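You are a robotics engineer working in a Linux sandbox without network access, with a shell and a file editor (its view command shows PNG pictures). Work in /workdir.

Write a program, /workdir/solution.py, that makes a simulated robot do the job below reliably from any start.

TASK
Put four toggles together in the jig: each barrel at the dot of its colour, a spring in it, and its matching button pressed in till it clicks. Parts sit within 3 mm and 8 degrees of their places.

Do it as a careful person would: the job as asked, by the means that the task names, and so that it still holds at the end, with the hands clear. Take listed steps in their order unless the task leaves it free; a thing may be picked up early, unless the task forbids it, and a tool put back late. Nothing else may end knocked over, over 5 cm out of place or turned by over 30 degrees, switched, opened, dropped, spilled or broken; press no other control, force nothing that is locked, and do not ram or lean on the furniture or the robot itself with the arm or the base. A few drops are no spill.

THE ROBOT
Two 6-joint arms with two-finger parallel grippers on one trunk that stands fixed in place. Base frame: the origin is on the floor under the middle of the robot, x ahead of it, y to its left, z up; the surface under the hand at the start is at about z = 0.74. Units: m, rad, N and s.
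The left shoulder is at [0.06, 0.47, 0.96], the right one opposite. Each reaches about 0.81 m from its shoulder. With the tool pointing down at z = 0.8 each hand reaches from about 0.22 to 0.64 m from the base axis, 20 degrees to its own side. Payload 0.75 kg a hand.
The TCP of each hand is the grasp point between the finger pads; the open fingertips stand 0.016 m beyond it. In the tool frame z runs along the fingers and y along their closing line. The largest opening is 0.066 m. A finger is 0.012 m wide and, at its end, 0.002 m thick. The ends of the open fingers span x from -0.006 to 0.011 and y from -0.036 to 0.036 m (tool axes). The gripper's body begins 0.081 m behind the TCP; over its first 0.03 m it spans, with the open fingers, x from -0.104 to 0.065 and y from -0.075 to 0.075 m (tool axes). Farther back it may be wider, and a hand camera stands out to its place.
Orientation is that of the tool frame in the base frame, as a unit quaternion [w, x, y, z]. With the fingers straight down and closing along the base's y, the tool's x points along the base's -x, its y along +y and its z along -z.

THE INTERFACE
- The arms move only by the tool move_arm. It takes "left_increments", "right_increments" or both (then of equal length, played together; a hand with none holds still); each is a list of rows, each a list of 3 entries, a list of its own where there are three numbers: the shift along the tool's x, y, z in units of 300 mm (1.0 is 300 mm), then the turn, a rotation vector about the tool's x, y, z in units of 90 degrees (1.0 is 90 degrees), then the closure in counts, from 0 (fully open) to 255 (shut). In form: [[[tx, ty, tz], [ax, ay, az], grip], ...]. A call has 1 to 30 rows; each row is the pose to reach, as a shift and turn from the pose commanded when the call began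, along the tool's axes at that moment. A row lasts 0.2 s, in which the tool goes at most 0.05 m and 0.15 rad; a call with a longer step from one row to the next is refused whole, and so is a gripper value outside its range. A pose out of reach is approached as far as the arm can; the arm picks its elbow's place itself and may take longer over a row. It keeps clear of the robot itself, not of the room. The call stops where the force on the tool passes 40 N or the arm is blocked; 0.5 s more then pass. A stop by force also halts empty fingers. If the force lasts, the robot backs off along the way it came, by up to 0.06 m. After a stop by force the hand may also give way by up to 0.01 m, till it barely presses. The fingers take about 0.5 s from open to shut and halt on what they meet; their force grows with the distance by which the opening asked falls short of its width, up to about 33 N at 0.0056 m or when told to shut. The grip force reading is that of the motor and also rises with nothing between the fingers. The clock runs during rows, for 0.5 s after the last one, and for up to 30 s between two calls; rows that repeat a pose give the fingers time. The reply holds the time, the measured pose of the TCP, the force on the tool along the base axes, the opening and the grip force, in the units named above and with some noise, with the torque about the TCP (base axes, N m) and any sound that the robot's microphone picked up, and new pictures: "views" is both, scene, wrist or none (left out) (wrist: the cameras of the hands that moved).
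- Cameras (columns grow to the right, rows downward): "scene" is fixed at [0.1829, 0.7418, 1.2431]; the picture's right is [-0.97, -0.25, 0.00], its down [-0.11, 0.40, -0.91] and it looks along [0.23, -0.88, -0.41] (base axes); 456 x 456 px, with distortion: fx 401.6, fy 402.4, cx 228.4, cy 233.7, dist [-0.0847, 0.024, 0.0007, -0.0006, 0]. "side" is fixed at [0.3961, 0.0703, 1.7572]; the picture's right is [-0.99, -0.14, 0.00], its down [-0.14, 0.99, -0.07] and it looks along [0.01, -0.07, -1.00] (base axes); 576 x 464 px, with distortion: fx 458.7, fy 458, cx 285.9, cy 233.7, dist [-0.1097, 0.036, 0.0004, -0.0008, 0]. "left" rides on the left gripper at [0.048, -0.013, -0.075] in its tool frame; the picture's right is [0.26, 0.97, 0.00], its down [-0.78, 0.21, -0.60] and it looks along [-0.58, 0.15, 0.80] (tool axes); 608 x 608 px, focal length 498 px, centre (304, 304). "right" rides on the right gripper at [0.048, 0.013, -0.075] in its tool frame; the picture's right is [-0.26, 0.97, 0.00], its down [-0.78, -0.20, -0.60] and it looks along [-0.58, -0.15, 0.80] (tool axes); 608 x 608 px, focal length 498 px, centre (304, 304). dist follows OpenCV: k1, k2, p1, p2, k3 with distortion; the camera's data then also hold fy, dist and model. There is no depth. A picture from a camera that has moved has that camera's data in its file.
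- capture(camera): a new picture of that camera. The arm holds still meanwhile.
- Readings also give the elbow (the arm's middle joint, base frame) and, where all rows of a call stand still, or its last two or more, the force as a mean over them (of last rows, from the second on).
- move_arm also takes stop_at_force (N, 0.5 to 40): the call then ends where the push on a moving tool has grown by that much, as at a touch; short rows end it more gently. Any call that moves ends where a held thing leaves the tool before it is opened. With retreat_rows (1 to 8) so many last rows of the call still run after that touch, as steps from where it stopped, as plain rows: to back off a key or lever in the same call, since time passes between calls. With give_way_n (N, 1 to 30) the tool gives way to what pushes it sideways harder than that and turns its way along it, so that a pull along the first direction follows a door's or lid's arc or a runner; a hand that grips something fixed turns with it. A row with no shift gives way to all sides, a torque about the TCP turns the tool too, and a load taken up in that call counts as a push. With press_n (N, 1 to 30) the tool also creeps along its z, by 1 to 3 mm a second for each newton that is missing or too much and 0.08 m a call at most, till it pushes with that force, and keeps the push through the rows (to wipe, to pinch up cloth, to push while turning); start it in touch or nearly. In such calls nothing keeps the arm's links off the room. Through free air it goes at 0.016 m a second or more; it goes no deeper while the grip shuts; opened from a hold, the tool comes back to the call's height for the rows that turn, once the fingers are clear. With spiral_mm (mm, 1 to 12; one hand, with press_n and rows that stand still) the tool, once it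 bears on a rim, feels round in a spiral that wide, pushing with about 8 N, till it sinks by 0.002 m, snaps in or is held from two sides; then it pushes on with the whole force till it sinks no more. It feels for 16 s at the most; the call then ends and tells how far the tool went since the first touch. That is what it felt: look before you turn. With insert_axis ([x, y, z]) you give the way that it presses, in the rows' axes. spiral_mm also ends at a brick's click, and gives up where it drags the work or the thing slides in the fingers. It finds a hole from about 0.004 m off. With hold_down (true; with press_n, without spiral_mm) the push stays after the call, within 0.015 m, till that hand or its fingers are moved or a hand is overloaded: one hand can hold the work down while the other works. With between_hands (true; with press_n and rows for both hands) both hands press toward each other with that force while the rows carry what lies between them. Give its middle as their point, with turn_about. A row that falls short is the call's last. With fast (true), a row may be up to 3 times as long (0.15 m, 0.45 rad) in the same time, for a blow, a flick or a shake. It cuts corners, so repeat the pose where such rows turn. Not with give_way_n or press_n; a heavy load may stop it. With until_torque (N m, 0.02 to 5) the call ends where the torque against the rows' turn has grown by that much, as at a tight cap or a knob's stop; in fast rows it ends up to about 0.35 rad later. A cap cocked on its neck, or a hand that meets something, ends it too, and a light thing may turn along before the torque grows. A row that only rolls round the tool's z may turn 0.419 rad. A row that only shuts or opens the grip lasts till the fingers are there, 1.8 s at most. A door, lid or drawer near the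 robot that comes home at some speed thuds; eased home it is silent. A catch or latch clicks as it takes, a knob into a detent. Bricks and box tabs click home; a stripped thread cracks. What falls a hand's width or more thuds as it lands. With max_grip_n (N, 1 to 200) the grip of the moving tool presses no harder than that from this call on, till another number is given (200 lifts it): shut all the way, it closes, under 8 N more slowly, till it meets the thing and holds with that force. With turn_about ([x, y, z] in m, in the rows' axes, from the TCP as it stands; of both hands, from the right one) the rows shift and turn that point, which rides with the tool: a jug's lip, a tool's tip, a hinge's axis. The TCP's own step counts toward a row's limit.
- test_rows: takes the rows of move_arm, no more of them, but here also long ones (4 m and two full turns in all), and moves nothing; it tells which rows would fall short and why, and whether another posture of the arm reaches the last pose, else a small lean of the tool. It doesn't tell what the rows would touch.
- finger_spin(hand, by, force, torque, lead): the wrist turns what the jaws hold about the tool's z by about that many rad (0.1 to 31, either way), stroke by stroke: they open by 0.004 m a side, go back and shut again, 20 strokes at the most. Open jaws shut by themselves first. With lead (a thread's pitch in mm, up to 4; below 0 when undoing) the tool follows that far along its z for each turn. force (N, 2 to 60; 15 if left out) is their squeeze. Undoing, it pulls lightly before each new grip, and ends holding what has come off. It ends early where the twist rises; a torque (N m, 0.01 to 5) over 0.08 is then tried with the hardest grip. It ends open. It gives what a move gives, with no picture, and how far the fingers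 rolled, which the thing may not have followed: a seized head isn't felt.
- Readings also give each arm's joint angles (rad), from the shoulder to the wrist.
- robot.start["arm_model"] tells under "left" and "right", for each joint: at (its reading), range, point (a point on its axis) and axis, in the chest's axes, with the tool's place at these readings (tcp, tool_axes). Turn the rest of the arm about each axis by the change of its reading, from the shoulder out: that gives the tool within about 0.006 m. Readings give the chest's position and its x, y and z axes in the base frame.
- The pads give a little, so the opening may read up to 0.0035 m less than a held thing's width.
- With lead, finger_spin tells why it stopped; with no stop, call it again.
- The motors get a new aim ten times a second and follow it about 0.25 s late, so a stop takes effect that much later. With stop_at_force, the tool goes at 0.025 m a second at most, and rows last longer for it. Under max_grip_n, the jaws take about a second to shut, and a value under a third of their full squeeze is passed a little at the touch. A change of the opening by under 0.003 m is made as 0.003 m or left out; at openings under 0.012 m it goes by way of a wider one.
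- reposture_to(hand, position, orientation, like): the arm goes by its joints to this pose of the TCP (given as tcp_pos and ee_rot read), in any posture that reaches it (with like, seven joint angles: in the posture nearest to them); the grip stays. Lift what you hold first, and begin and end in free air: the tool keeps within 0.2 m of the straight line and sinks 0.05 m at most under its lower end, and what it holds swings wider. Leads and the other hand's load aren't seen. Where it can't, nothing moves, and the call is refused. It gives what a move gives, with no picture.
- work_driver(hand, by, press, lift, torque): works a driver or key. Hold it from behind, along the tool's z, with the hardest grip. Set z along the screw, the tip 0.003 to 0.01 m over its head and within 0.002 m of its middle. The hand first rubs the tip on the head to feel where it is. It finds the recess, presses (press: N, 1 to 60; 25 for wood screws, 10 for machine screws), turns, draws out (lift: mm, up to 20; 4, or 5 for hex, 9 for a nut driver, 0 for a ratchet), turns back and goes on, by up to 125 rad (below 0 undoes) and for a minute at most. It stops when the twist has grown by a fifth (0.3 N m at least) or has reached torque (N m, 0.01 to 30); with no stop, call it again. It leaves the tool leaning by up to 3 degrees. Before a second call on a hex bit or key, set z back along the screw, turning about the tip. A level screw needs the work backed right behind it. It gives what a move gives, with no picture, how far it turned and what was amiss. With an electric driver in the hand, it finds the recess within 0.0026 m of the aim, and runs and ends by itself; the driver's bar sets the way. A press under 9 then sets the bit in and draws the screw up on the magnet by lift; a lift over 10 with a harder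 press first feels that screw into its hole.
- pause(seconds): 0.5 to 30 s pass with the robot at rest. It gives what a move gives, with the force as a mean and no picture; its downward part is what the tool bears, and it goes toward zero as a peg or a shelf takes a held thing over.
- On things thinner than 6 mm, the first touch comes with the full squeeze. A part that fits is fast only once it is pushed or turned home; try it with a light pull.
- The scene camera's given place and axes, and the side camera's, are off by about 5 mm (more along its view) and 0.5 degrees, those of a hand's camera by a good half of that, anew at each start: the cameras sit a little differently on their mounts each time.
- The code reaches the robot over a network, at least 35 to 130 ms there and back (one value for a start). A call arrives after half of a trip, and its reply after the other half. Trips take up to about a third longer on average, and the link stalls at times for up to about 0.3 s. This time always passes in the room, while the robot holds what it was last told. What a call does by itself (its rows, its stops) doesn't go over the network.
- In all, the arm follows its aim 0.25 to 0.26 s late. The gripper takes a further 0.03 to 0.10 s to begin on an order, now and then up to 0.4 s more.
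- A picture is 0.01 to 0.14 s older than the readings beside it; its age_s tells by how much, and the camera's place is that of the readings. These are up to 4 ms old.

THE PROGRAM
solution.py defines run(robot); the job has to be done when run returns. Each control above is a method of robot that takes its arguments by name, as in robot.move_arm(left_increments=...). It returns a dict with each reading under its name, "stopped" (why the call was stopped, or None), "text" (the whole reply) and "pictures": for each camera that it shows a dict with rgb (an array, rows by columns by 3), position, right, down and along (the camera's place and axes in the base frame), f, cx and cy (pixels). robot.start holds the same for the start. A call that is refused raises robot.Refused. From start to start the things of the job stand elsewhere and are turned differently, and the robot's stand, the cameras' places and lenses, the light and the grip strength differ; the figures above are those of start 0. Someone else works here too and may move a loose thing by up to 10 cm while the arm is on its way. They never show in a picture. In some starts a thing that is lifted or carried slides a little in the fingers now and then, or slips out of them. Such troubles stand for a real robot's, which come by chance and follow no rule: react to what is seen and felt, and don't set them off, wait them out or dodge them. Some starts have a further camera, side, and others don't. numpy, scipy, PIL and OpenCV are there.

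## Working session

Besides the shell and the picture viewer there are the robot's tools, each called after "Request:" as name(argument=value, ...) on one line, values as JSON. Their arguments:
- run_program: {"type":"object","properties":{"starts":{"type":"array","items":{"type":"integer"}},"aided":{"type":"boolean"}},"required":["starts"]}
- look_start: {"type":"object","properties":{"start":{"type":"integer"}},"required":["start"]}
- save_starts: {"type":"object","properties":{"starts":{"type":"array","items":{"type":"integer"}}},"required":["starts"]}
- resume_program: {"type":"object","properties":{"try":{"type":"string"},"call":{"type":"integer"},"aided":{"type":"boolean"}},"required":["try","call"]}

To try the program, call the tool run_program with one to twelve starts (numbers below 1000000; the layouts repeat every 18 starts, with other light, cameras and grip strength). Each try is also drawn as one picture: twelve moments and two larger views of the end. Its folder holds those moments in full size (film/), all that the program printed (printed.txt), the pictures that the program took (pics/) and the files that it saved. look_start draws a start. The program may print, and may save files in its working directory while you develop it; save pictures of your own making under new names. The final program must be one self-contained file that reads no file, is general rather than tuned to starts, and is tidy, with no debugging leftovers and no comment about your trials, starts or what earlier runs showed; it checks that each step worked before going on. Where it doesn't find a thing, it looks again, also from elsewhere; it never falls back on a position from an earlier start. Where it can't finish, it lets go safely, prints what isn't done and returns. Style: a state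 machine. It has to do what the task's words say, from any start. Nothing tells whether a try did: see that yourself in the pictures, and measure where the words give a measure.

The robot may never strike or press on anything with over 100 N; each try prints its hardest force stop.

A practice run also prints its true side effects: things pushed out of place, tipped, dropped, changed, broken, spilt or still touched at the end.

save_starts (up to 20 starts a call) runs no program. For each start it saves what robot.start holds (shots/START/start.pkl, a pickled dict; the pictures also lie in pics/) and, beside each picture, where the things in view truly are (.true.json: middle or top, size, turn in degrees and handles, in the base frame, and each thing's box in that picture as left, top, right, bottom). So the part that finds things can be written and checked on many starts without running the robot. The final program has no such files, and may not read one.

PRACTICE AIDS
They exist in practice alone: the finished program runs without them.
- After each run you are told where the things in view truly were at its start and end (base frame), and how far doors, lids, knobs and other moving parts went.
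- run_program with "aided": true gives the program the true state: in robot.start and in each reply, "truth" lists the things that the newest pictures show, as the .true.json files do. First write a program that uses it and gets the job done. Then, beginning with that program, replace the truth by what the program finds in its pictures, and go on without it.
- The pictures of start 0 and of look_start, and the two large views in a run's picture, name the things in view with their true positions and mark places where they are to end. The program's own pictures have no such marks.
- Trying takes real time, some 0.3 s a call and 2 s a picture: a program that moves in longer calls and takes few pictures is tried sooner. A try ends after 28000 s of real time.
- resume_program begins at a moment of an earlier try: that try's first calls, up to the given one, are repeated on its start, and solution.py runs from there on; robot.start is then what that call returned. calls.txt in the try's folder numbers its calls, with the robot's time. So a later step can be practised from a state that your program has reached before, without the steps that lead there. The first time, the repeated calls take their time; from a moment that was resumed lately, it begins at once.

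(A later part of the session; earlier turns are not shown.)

View /tmp/chk/1009.png

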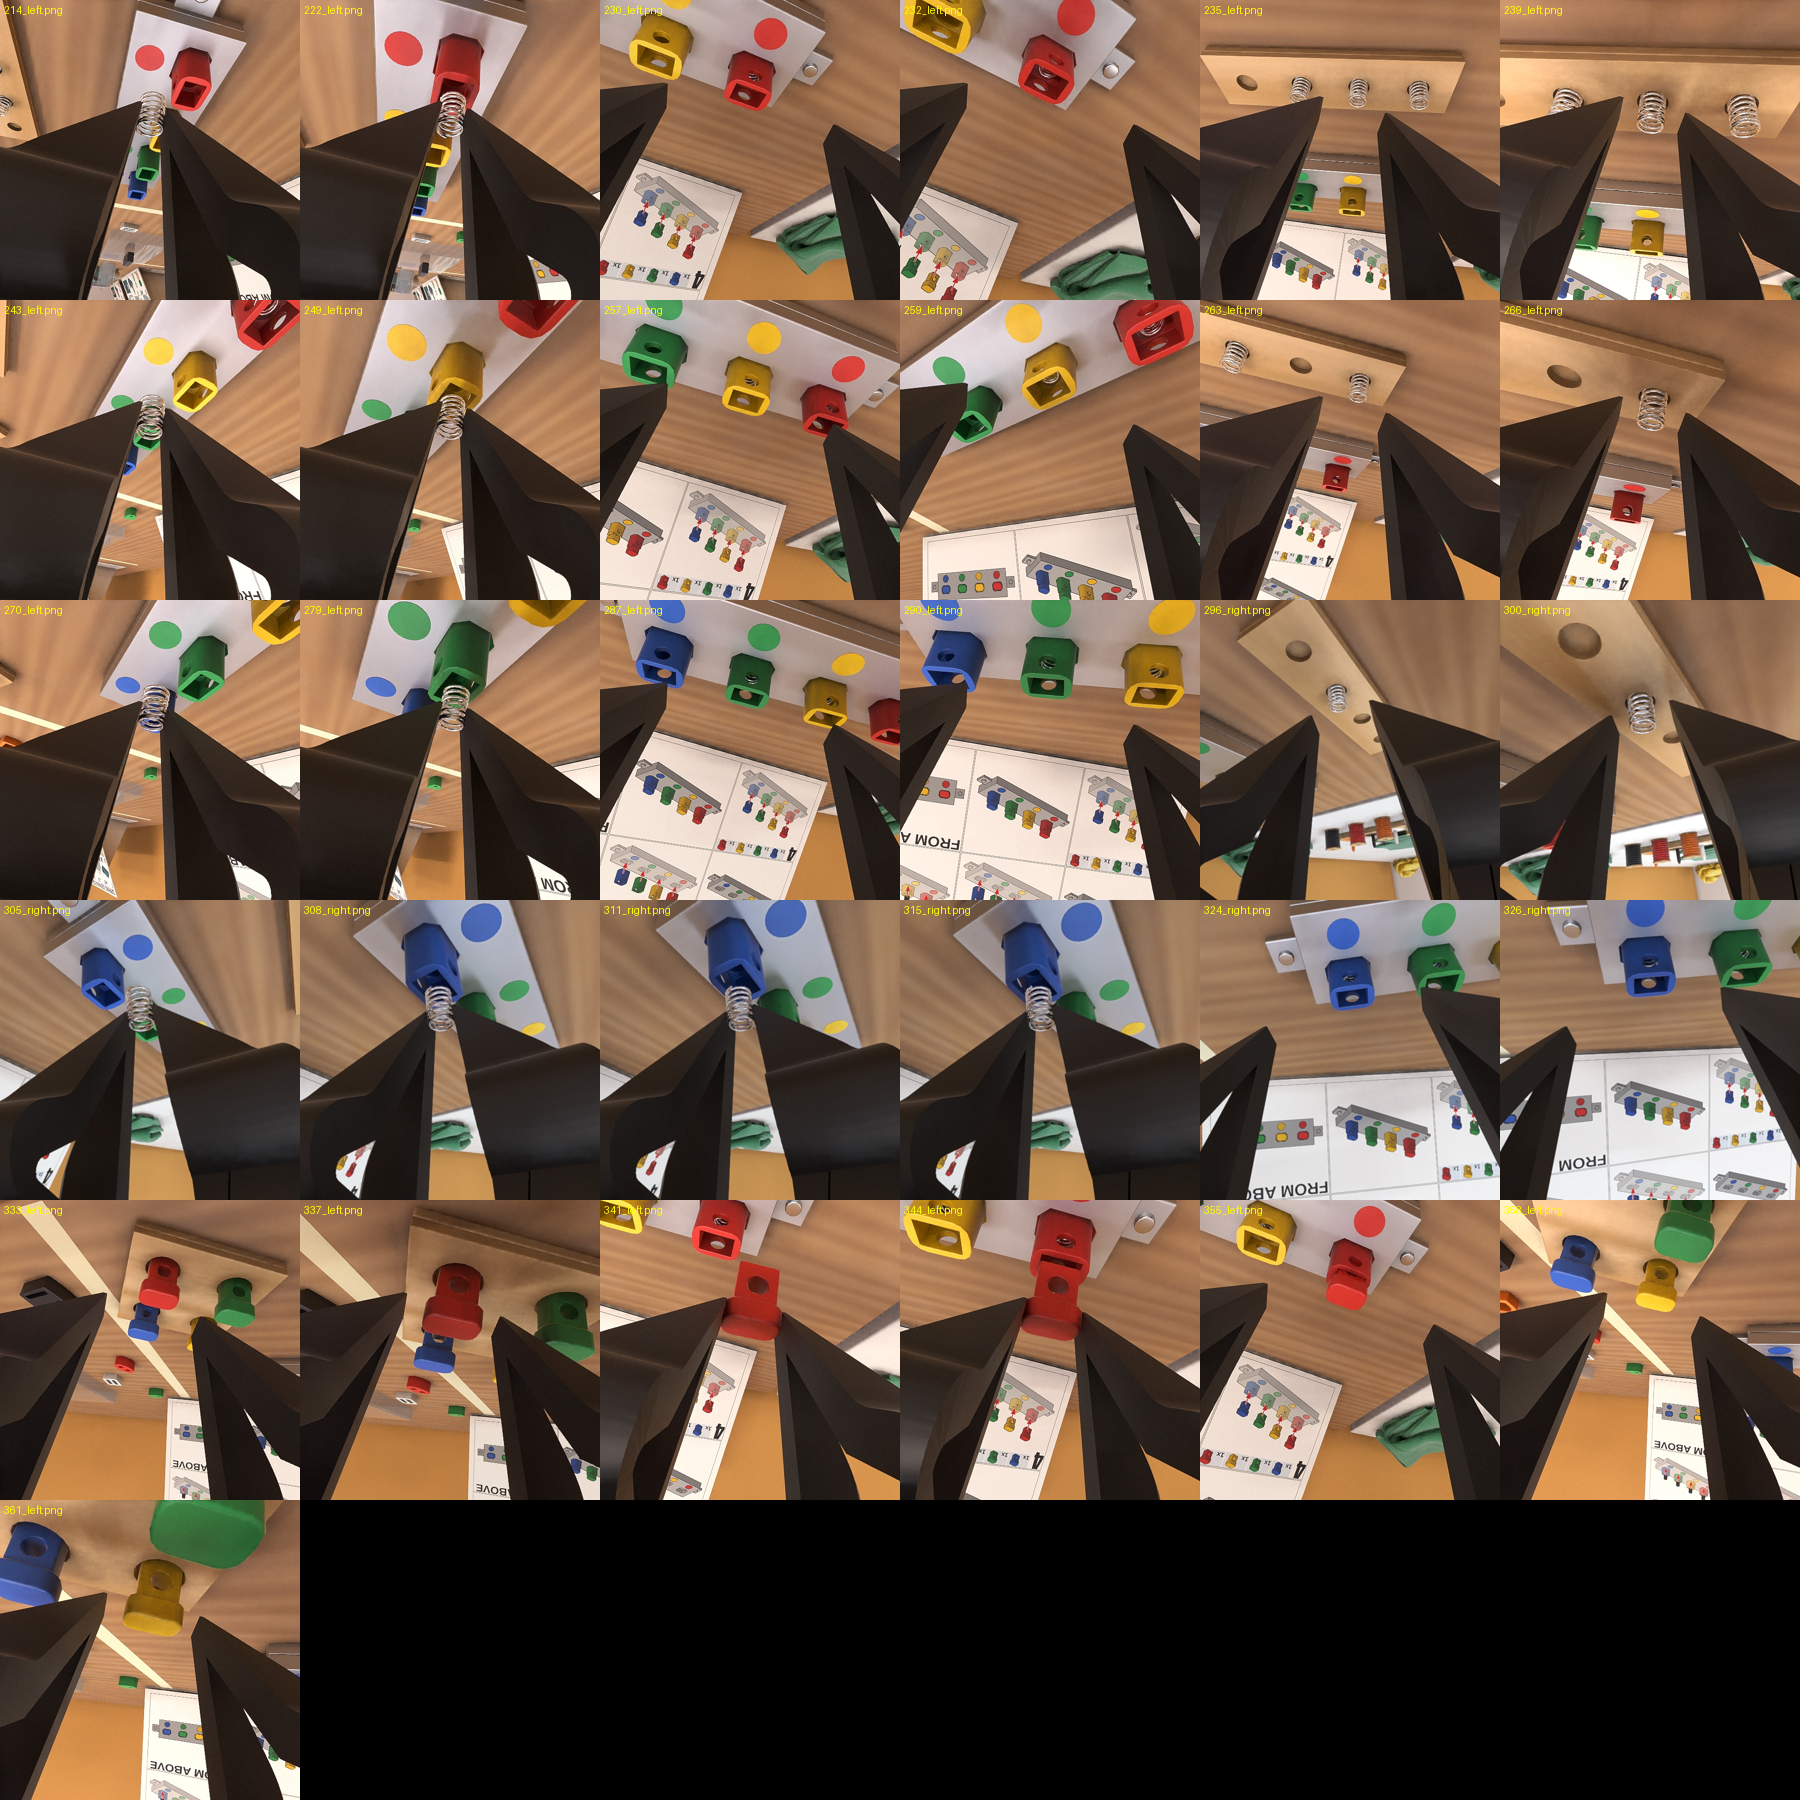

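View /tmp/chk/1010.png

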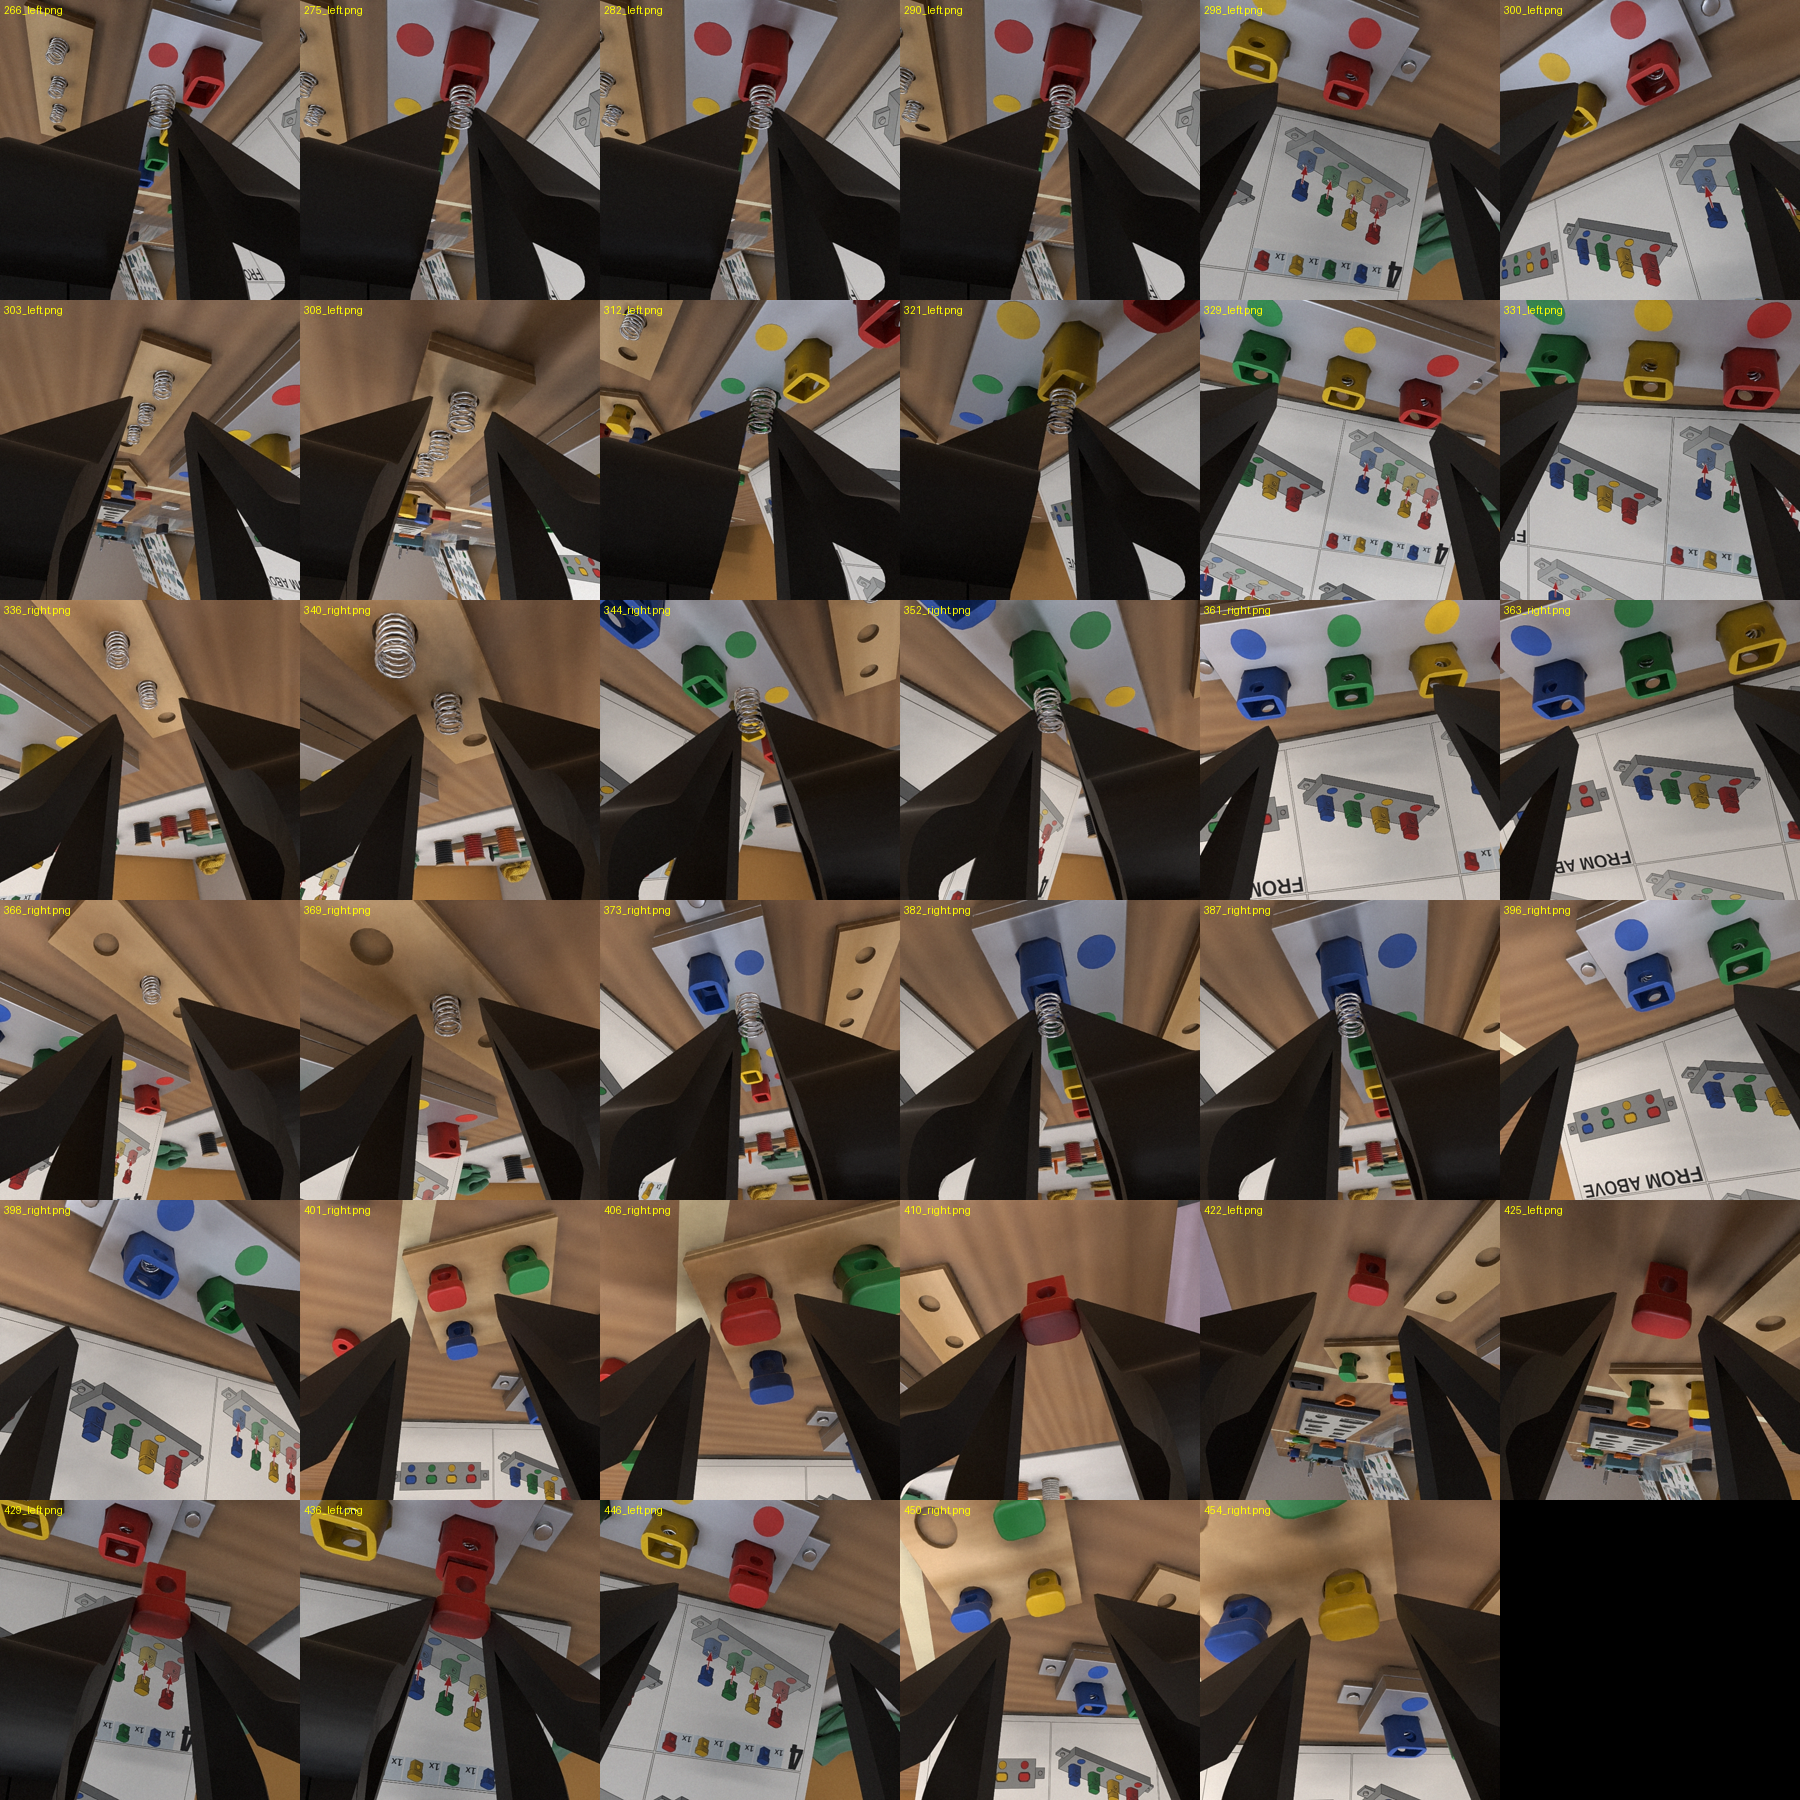

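View /tmp/chk/1011.png

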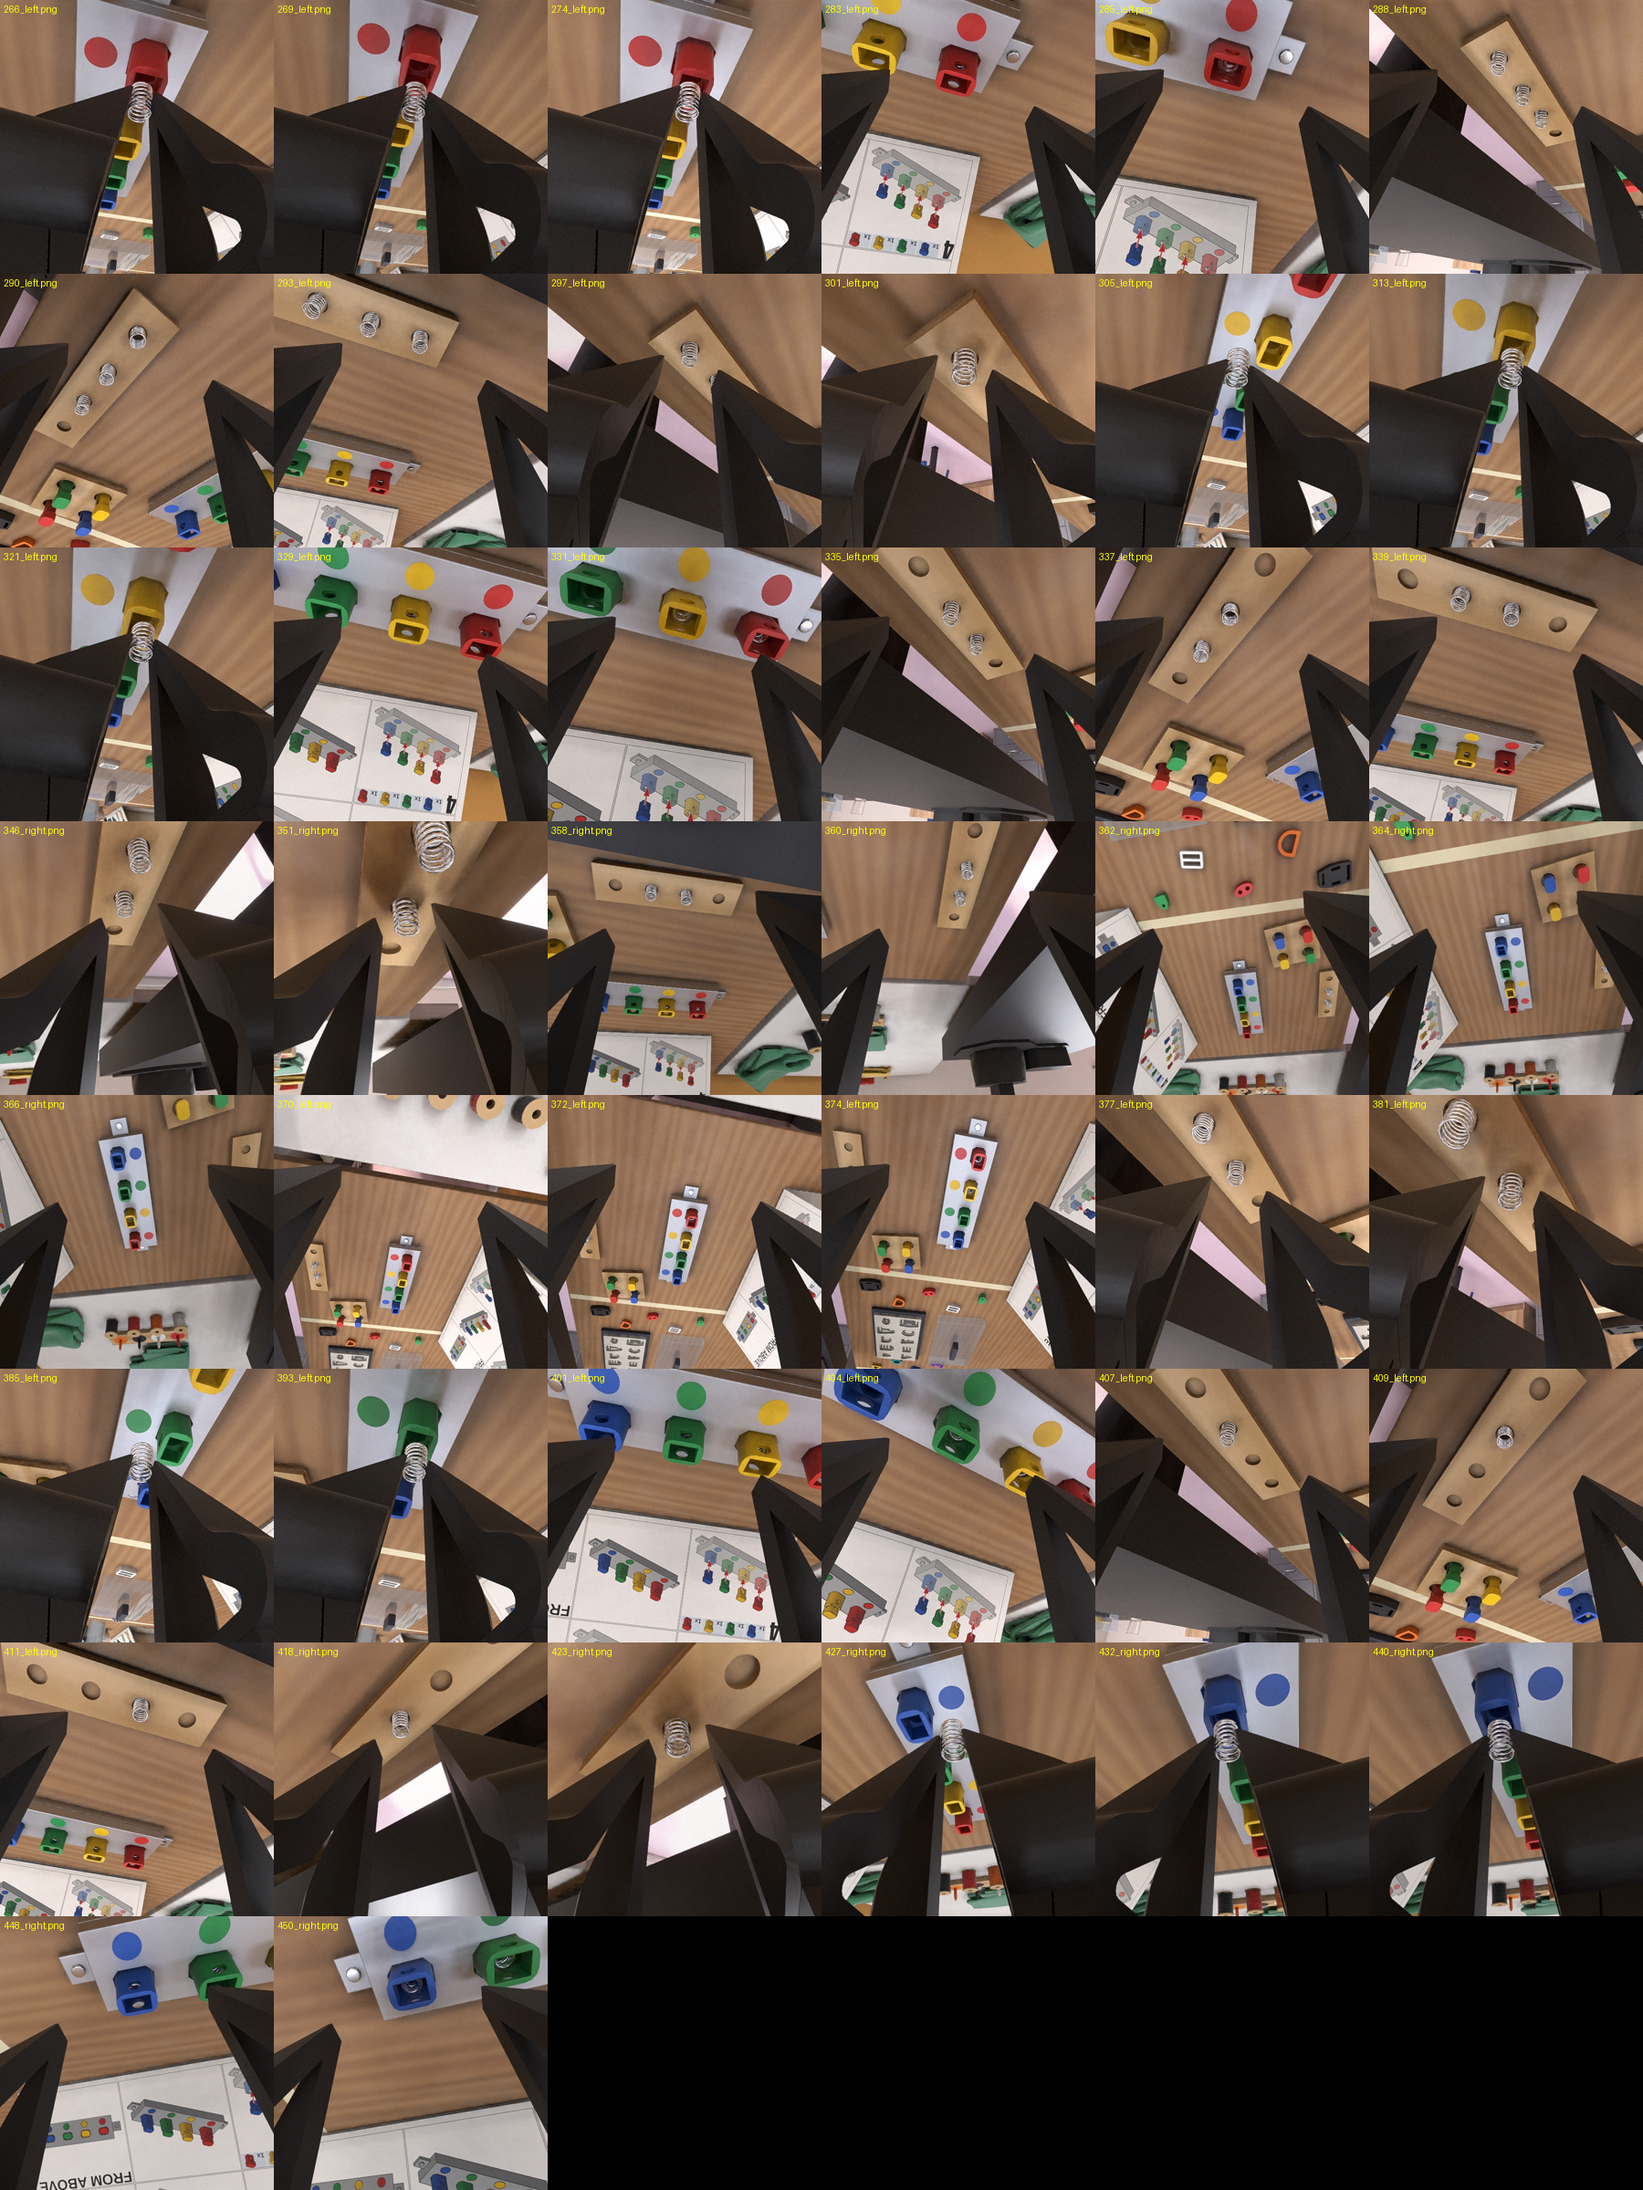

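View /tmp/chk/1012.png

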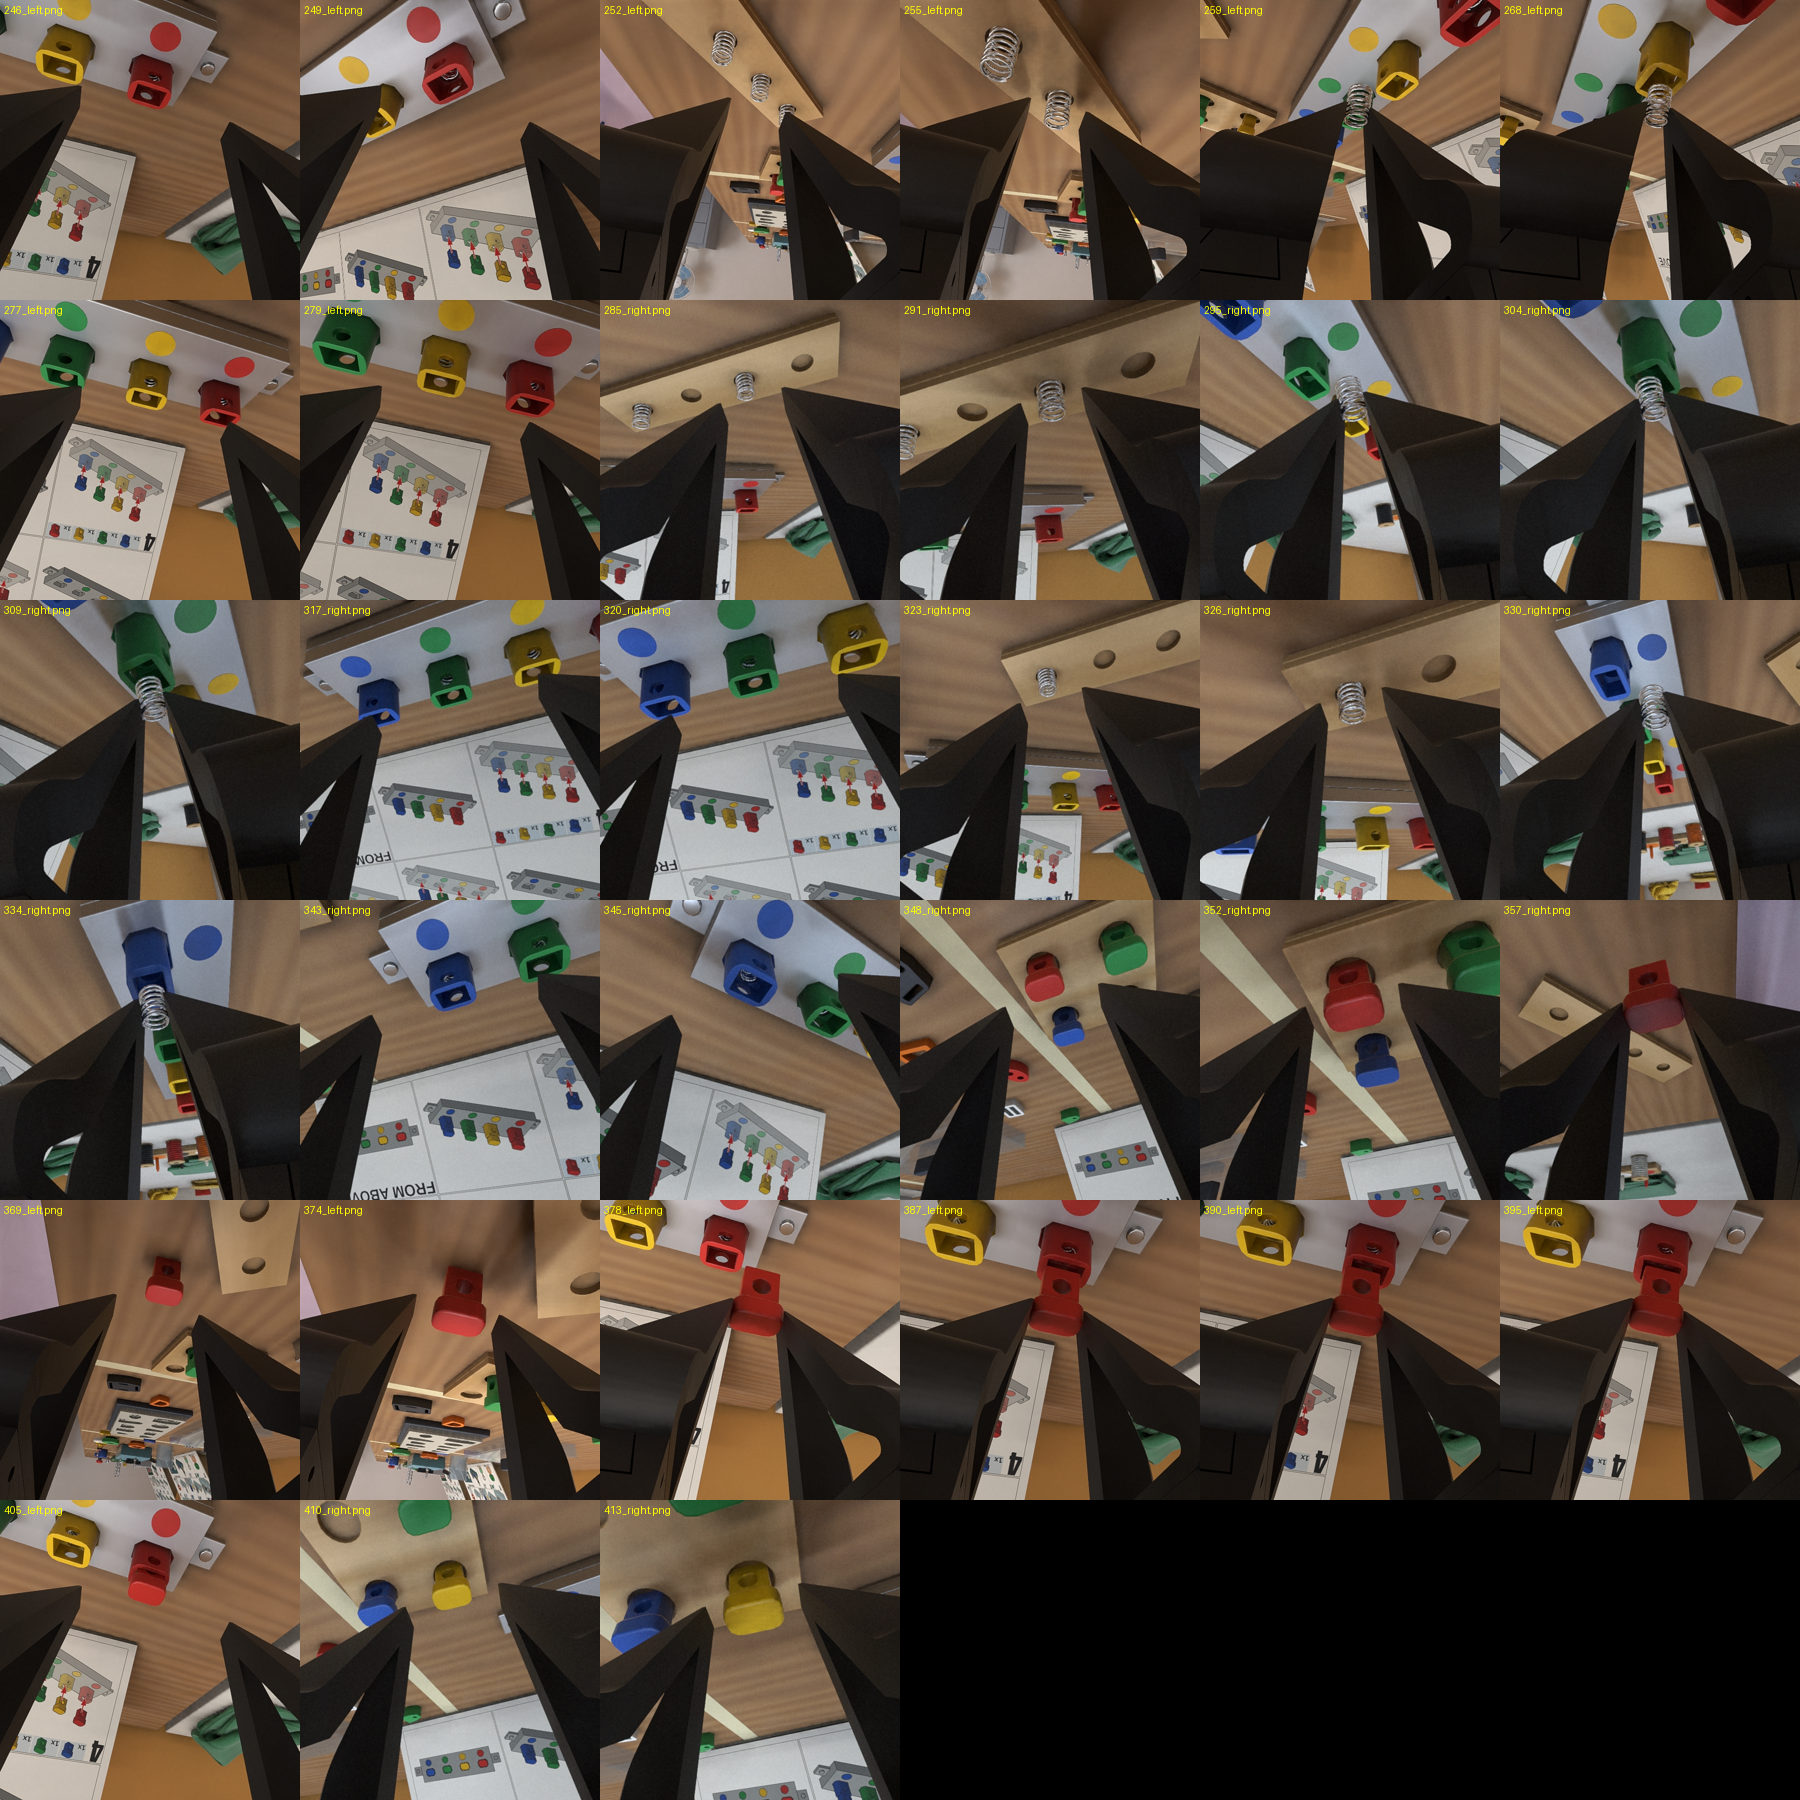

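View /tmp/chk/1016.png

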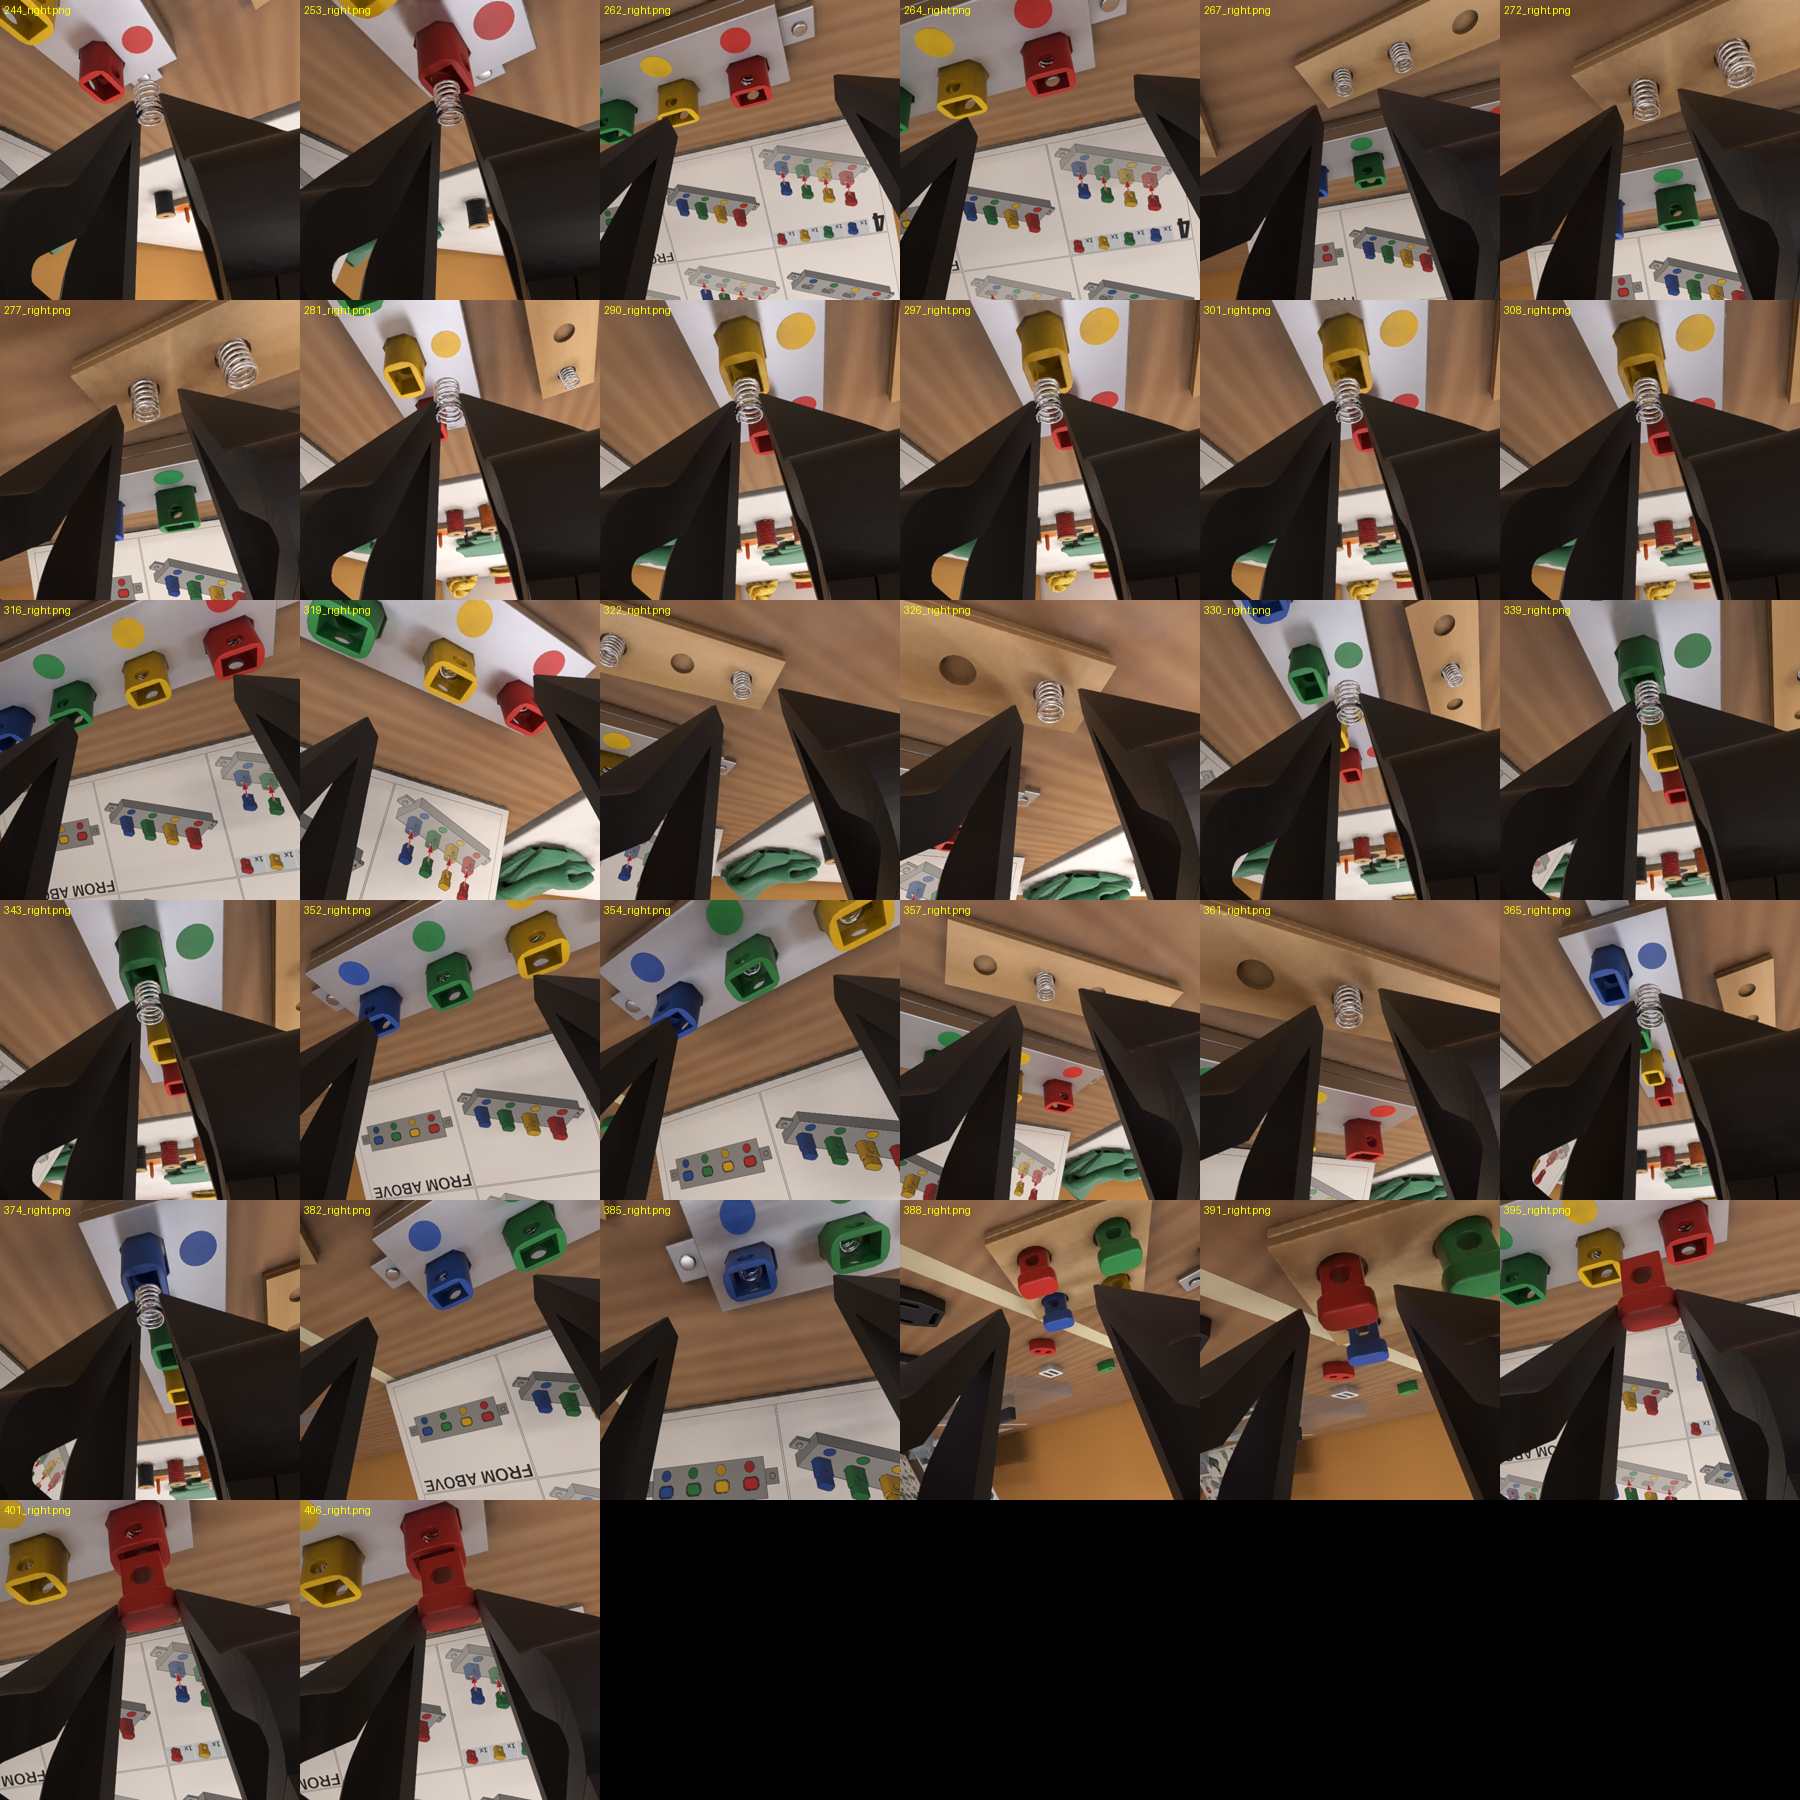

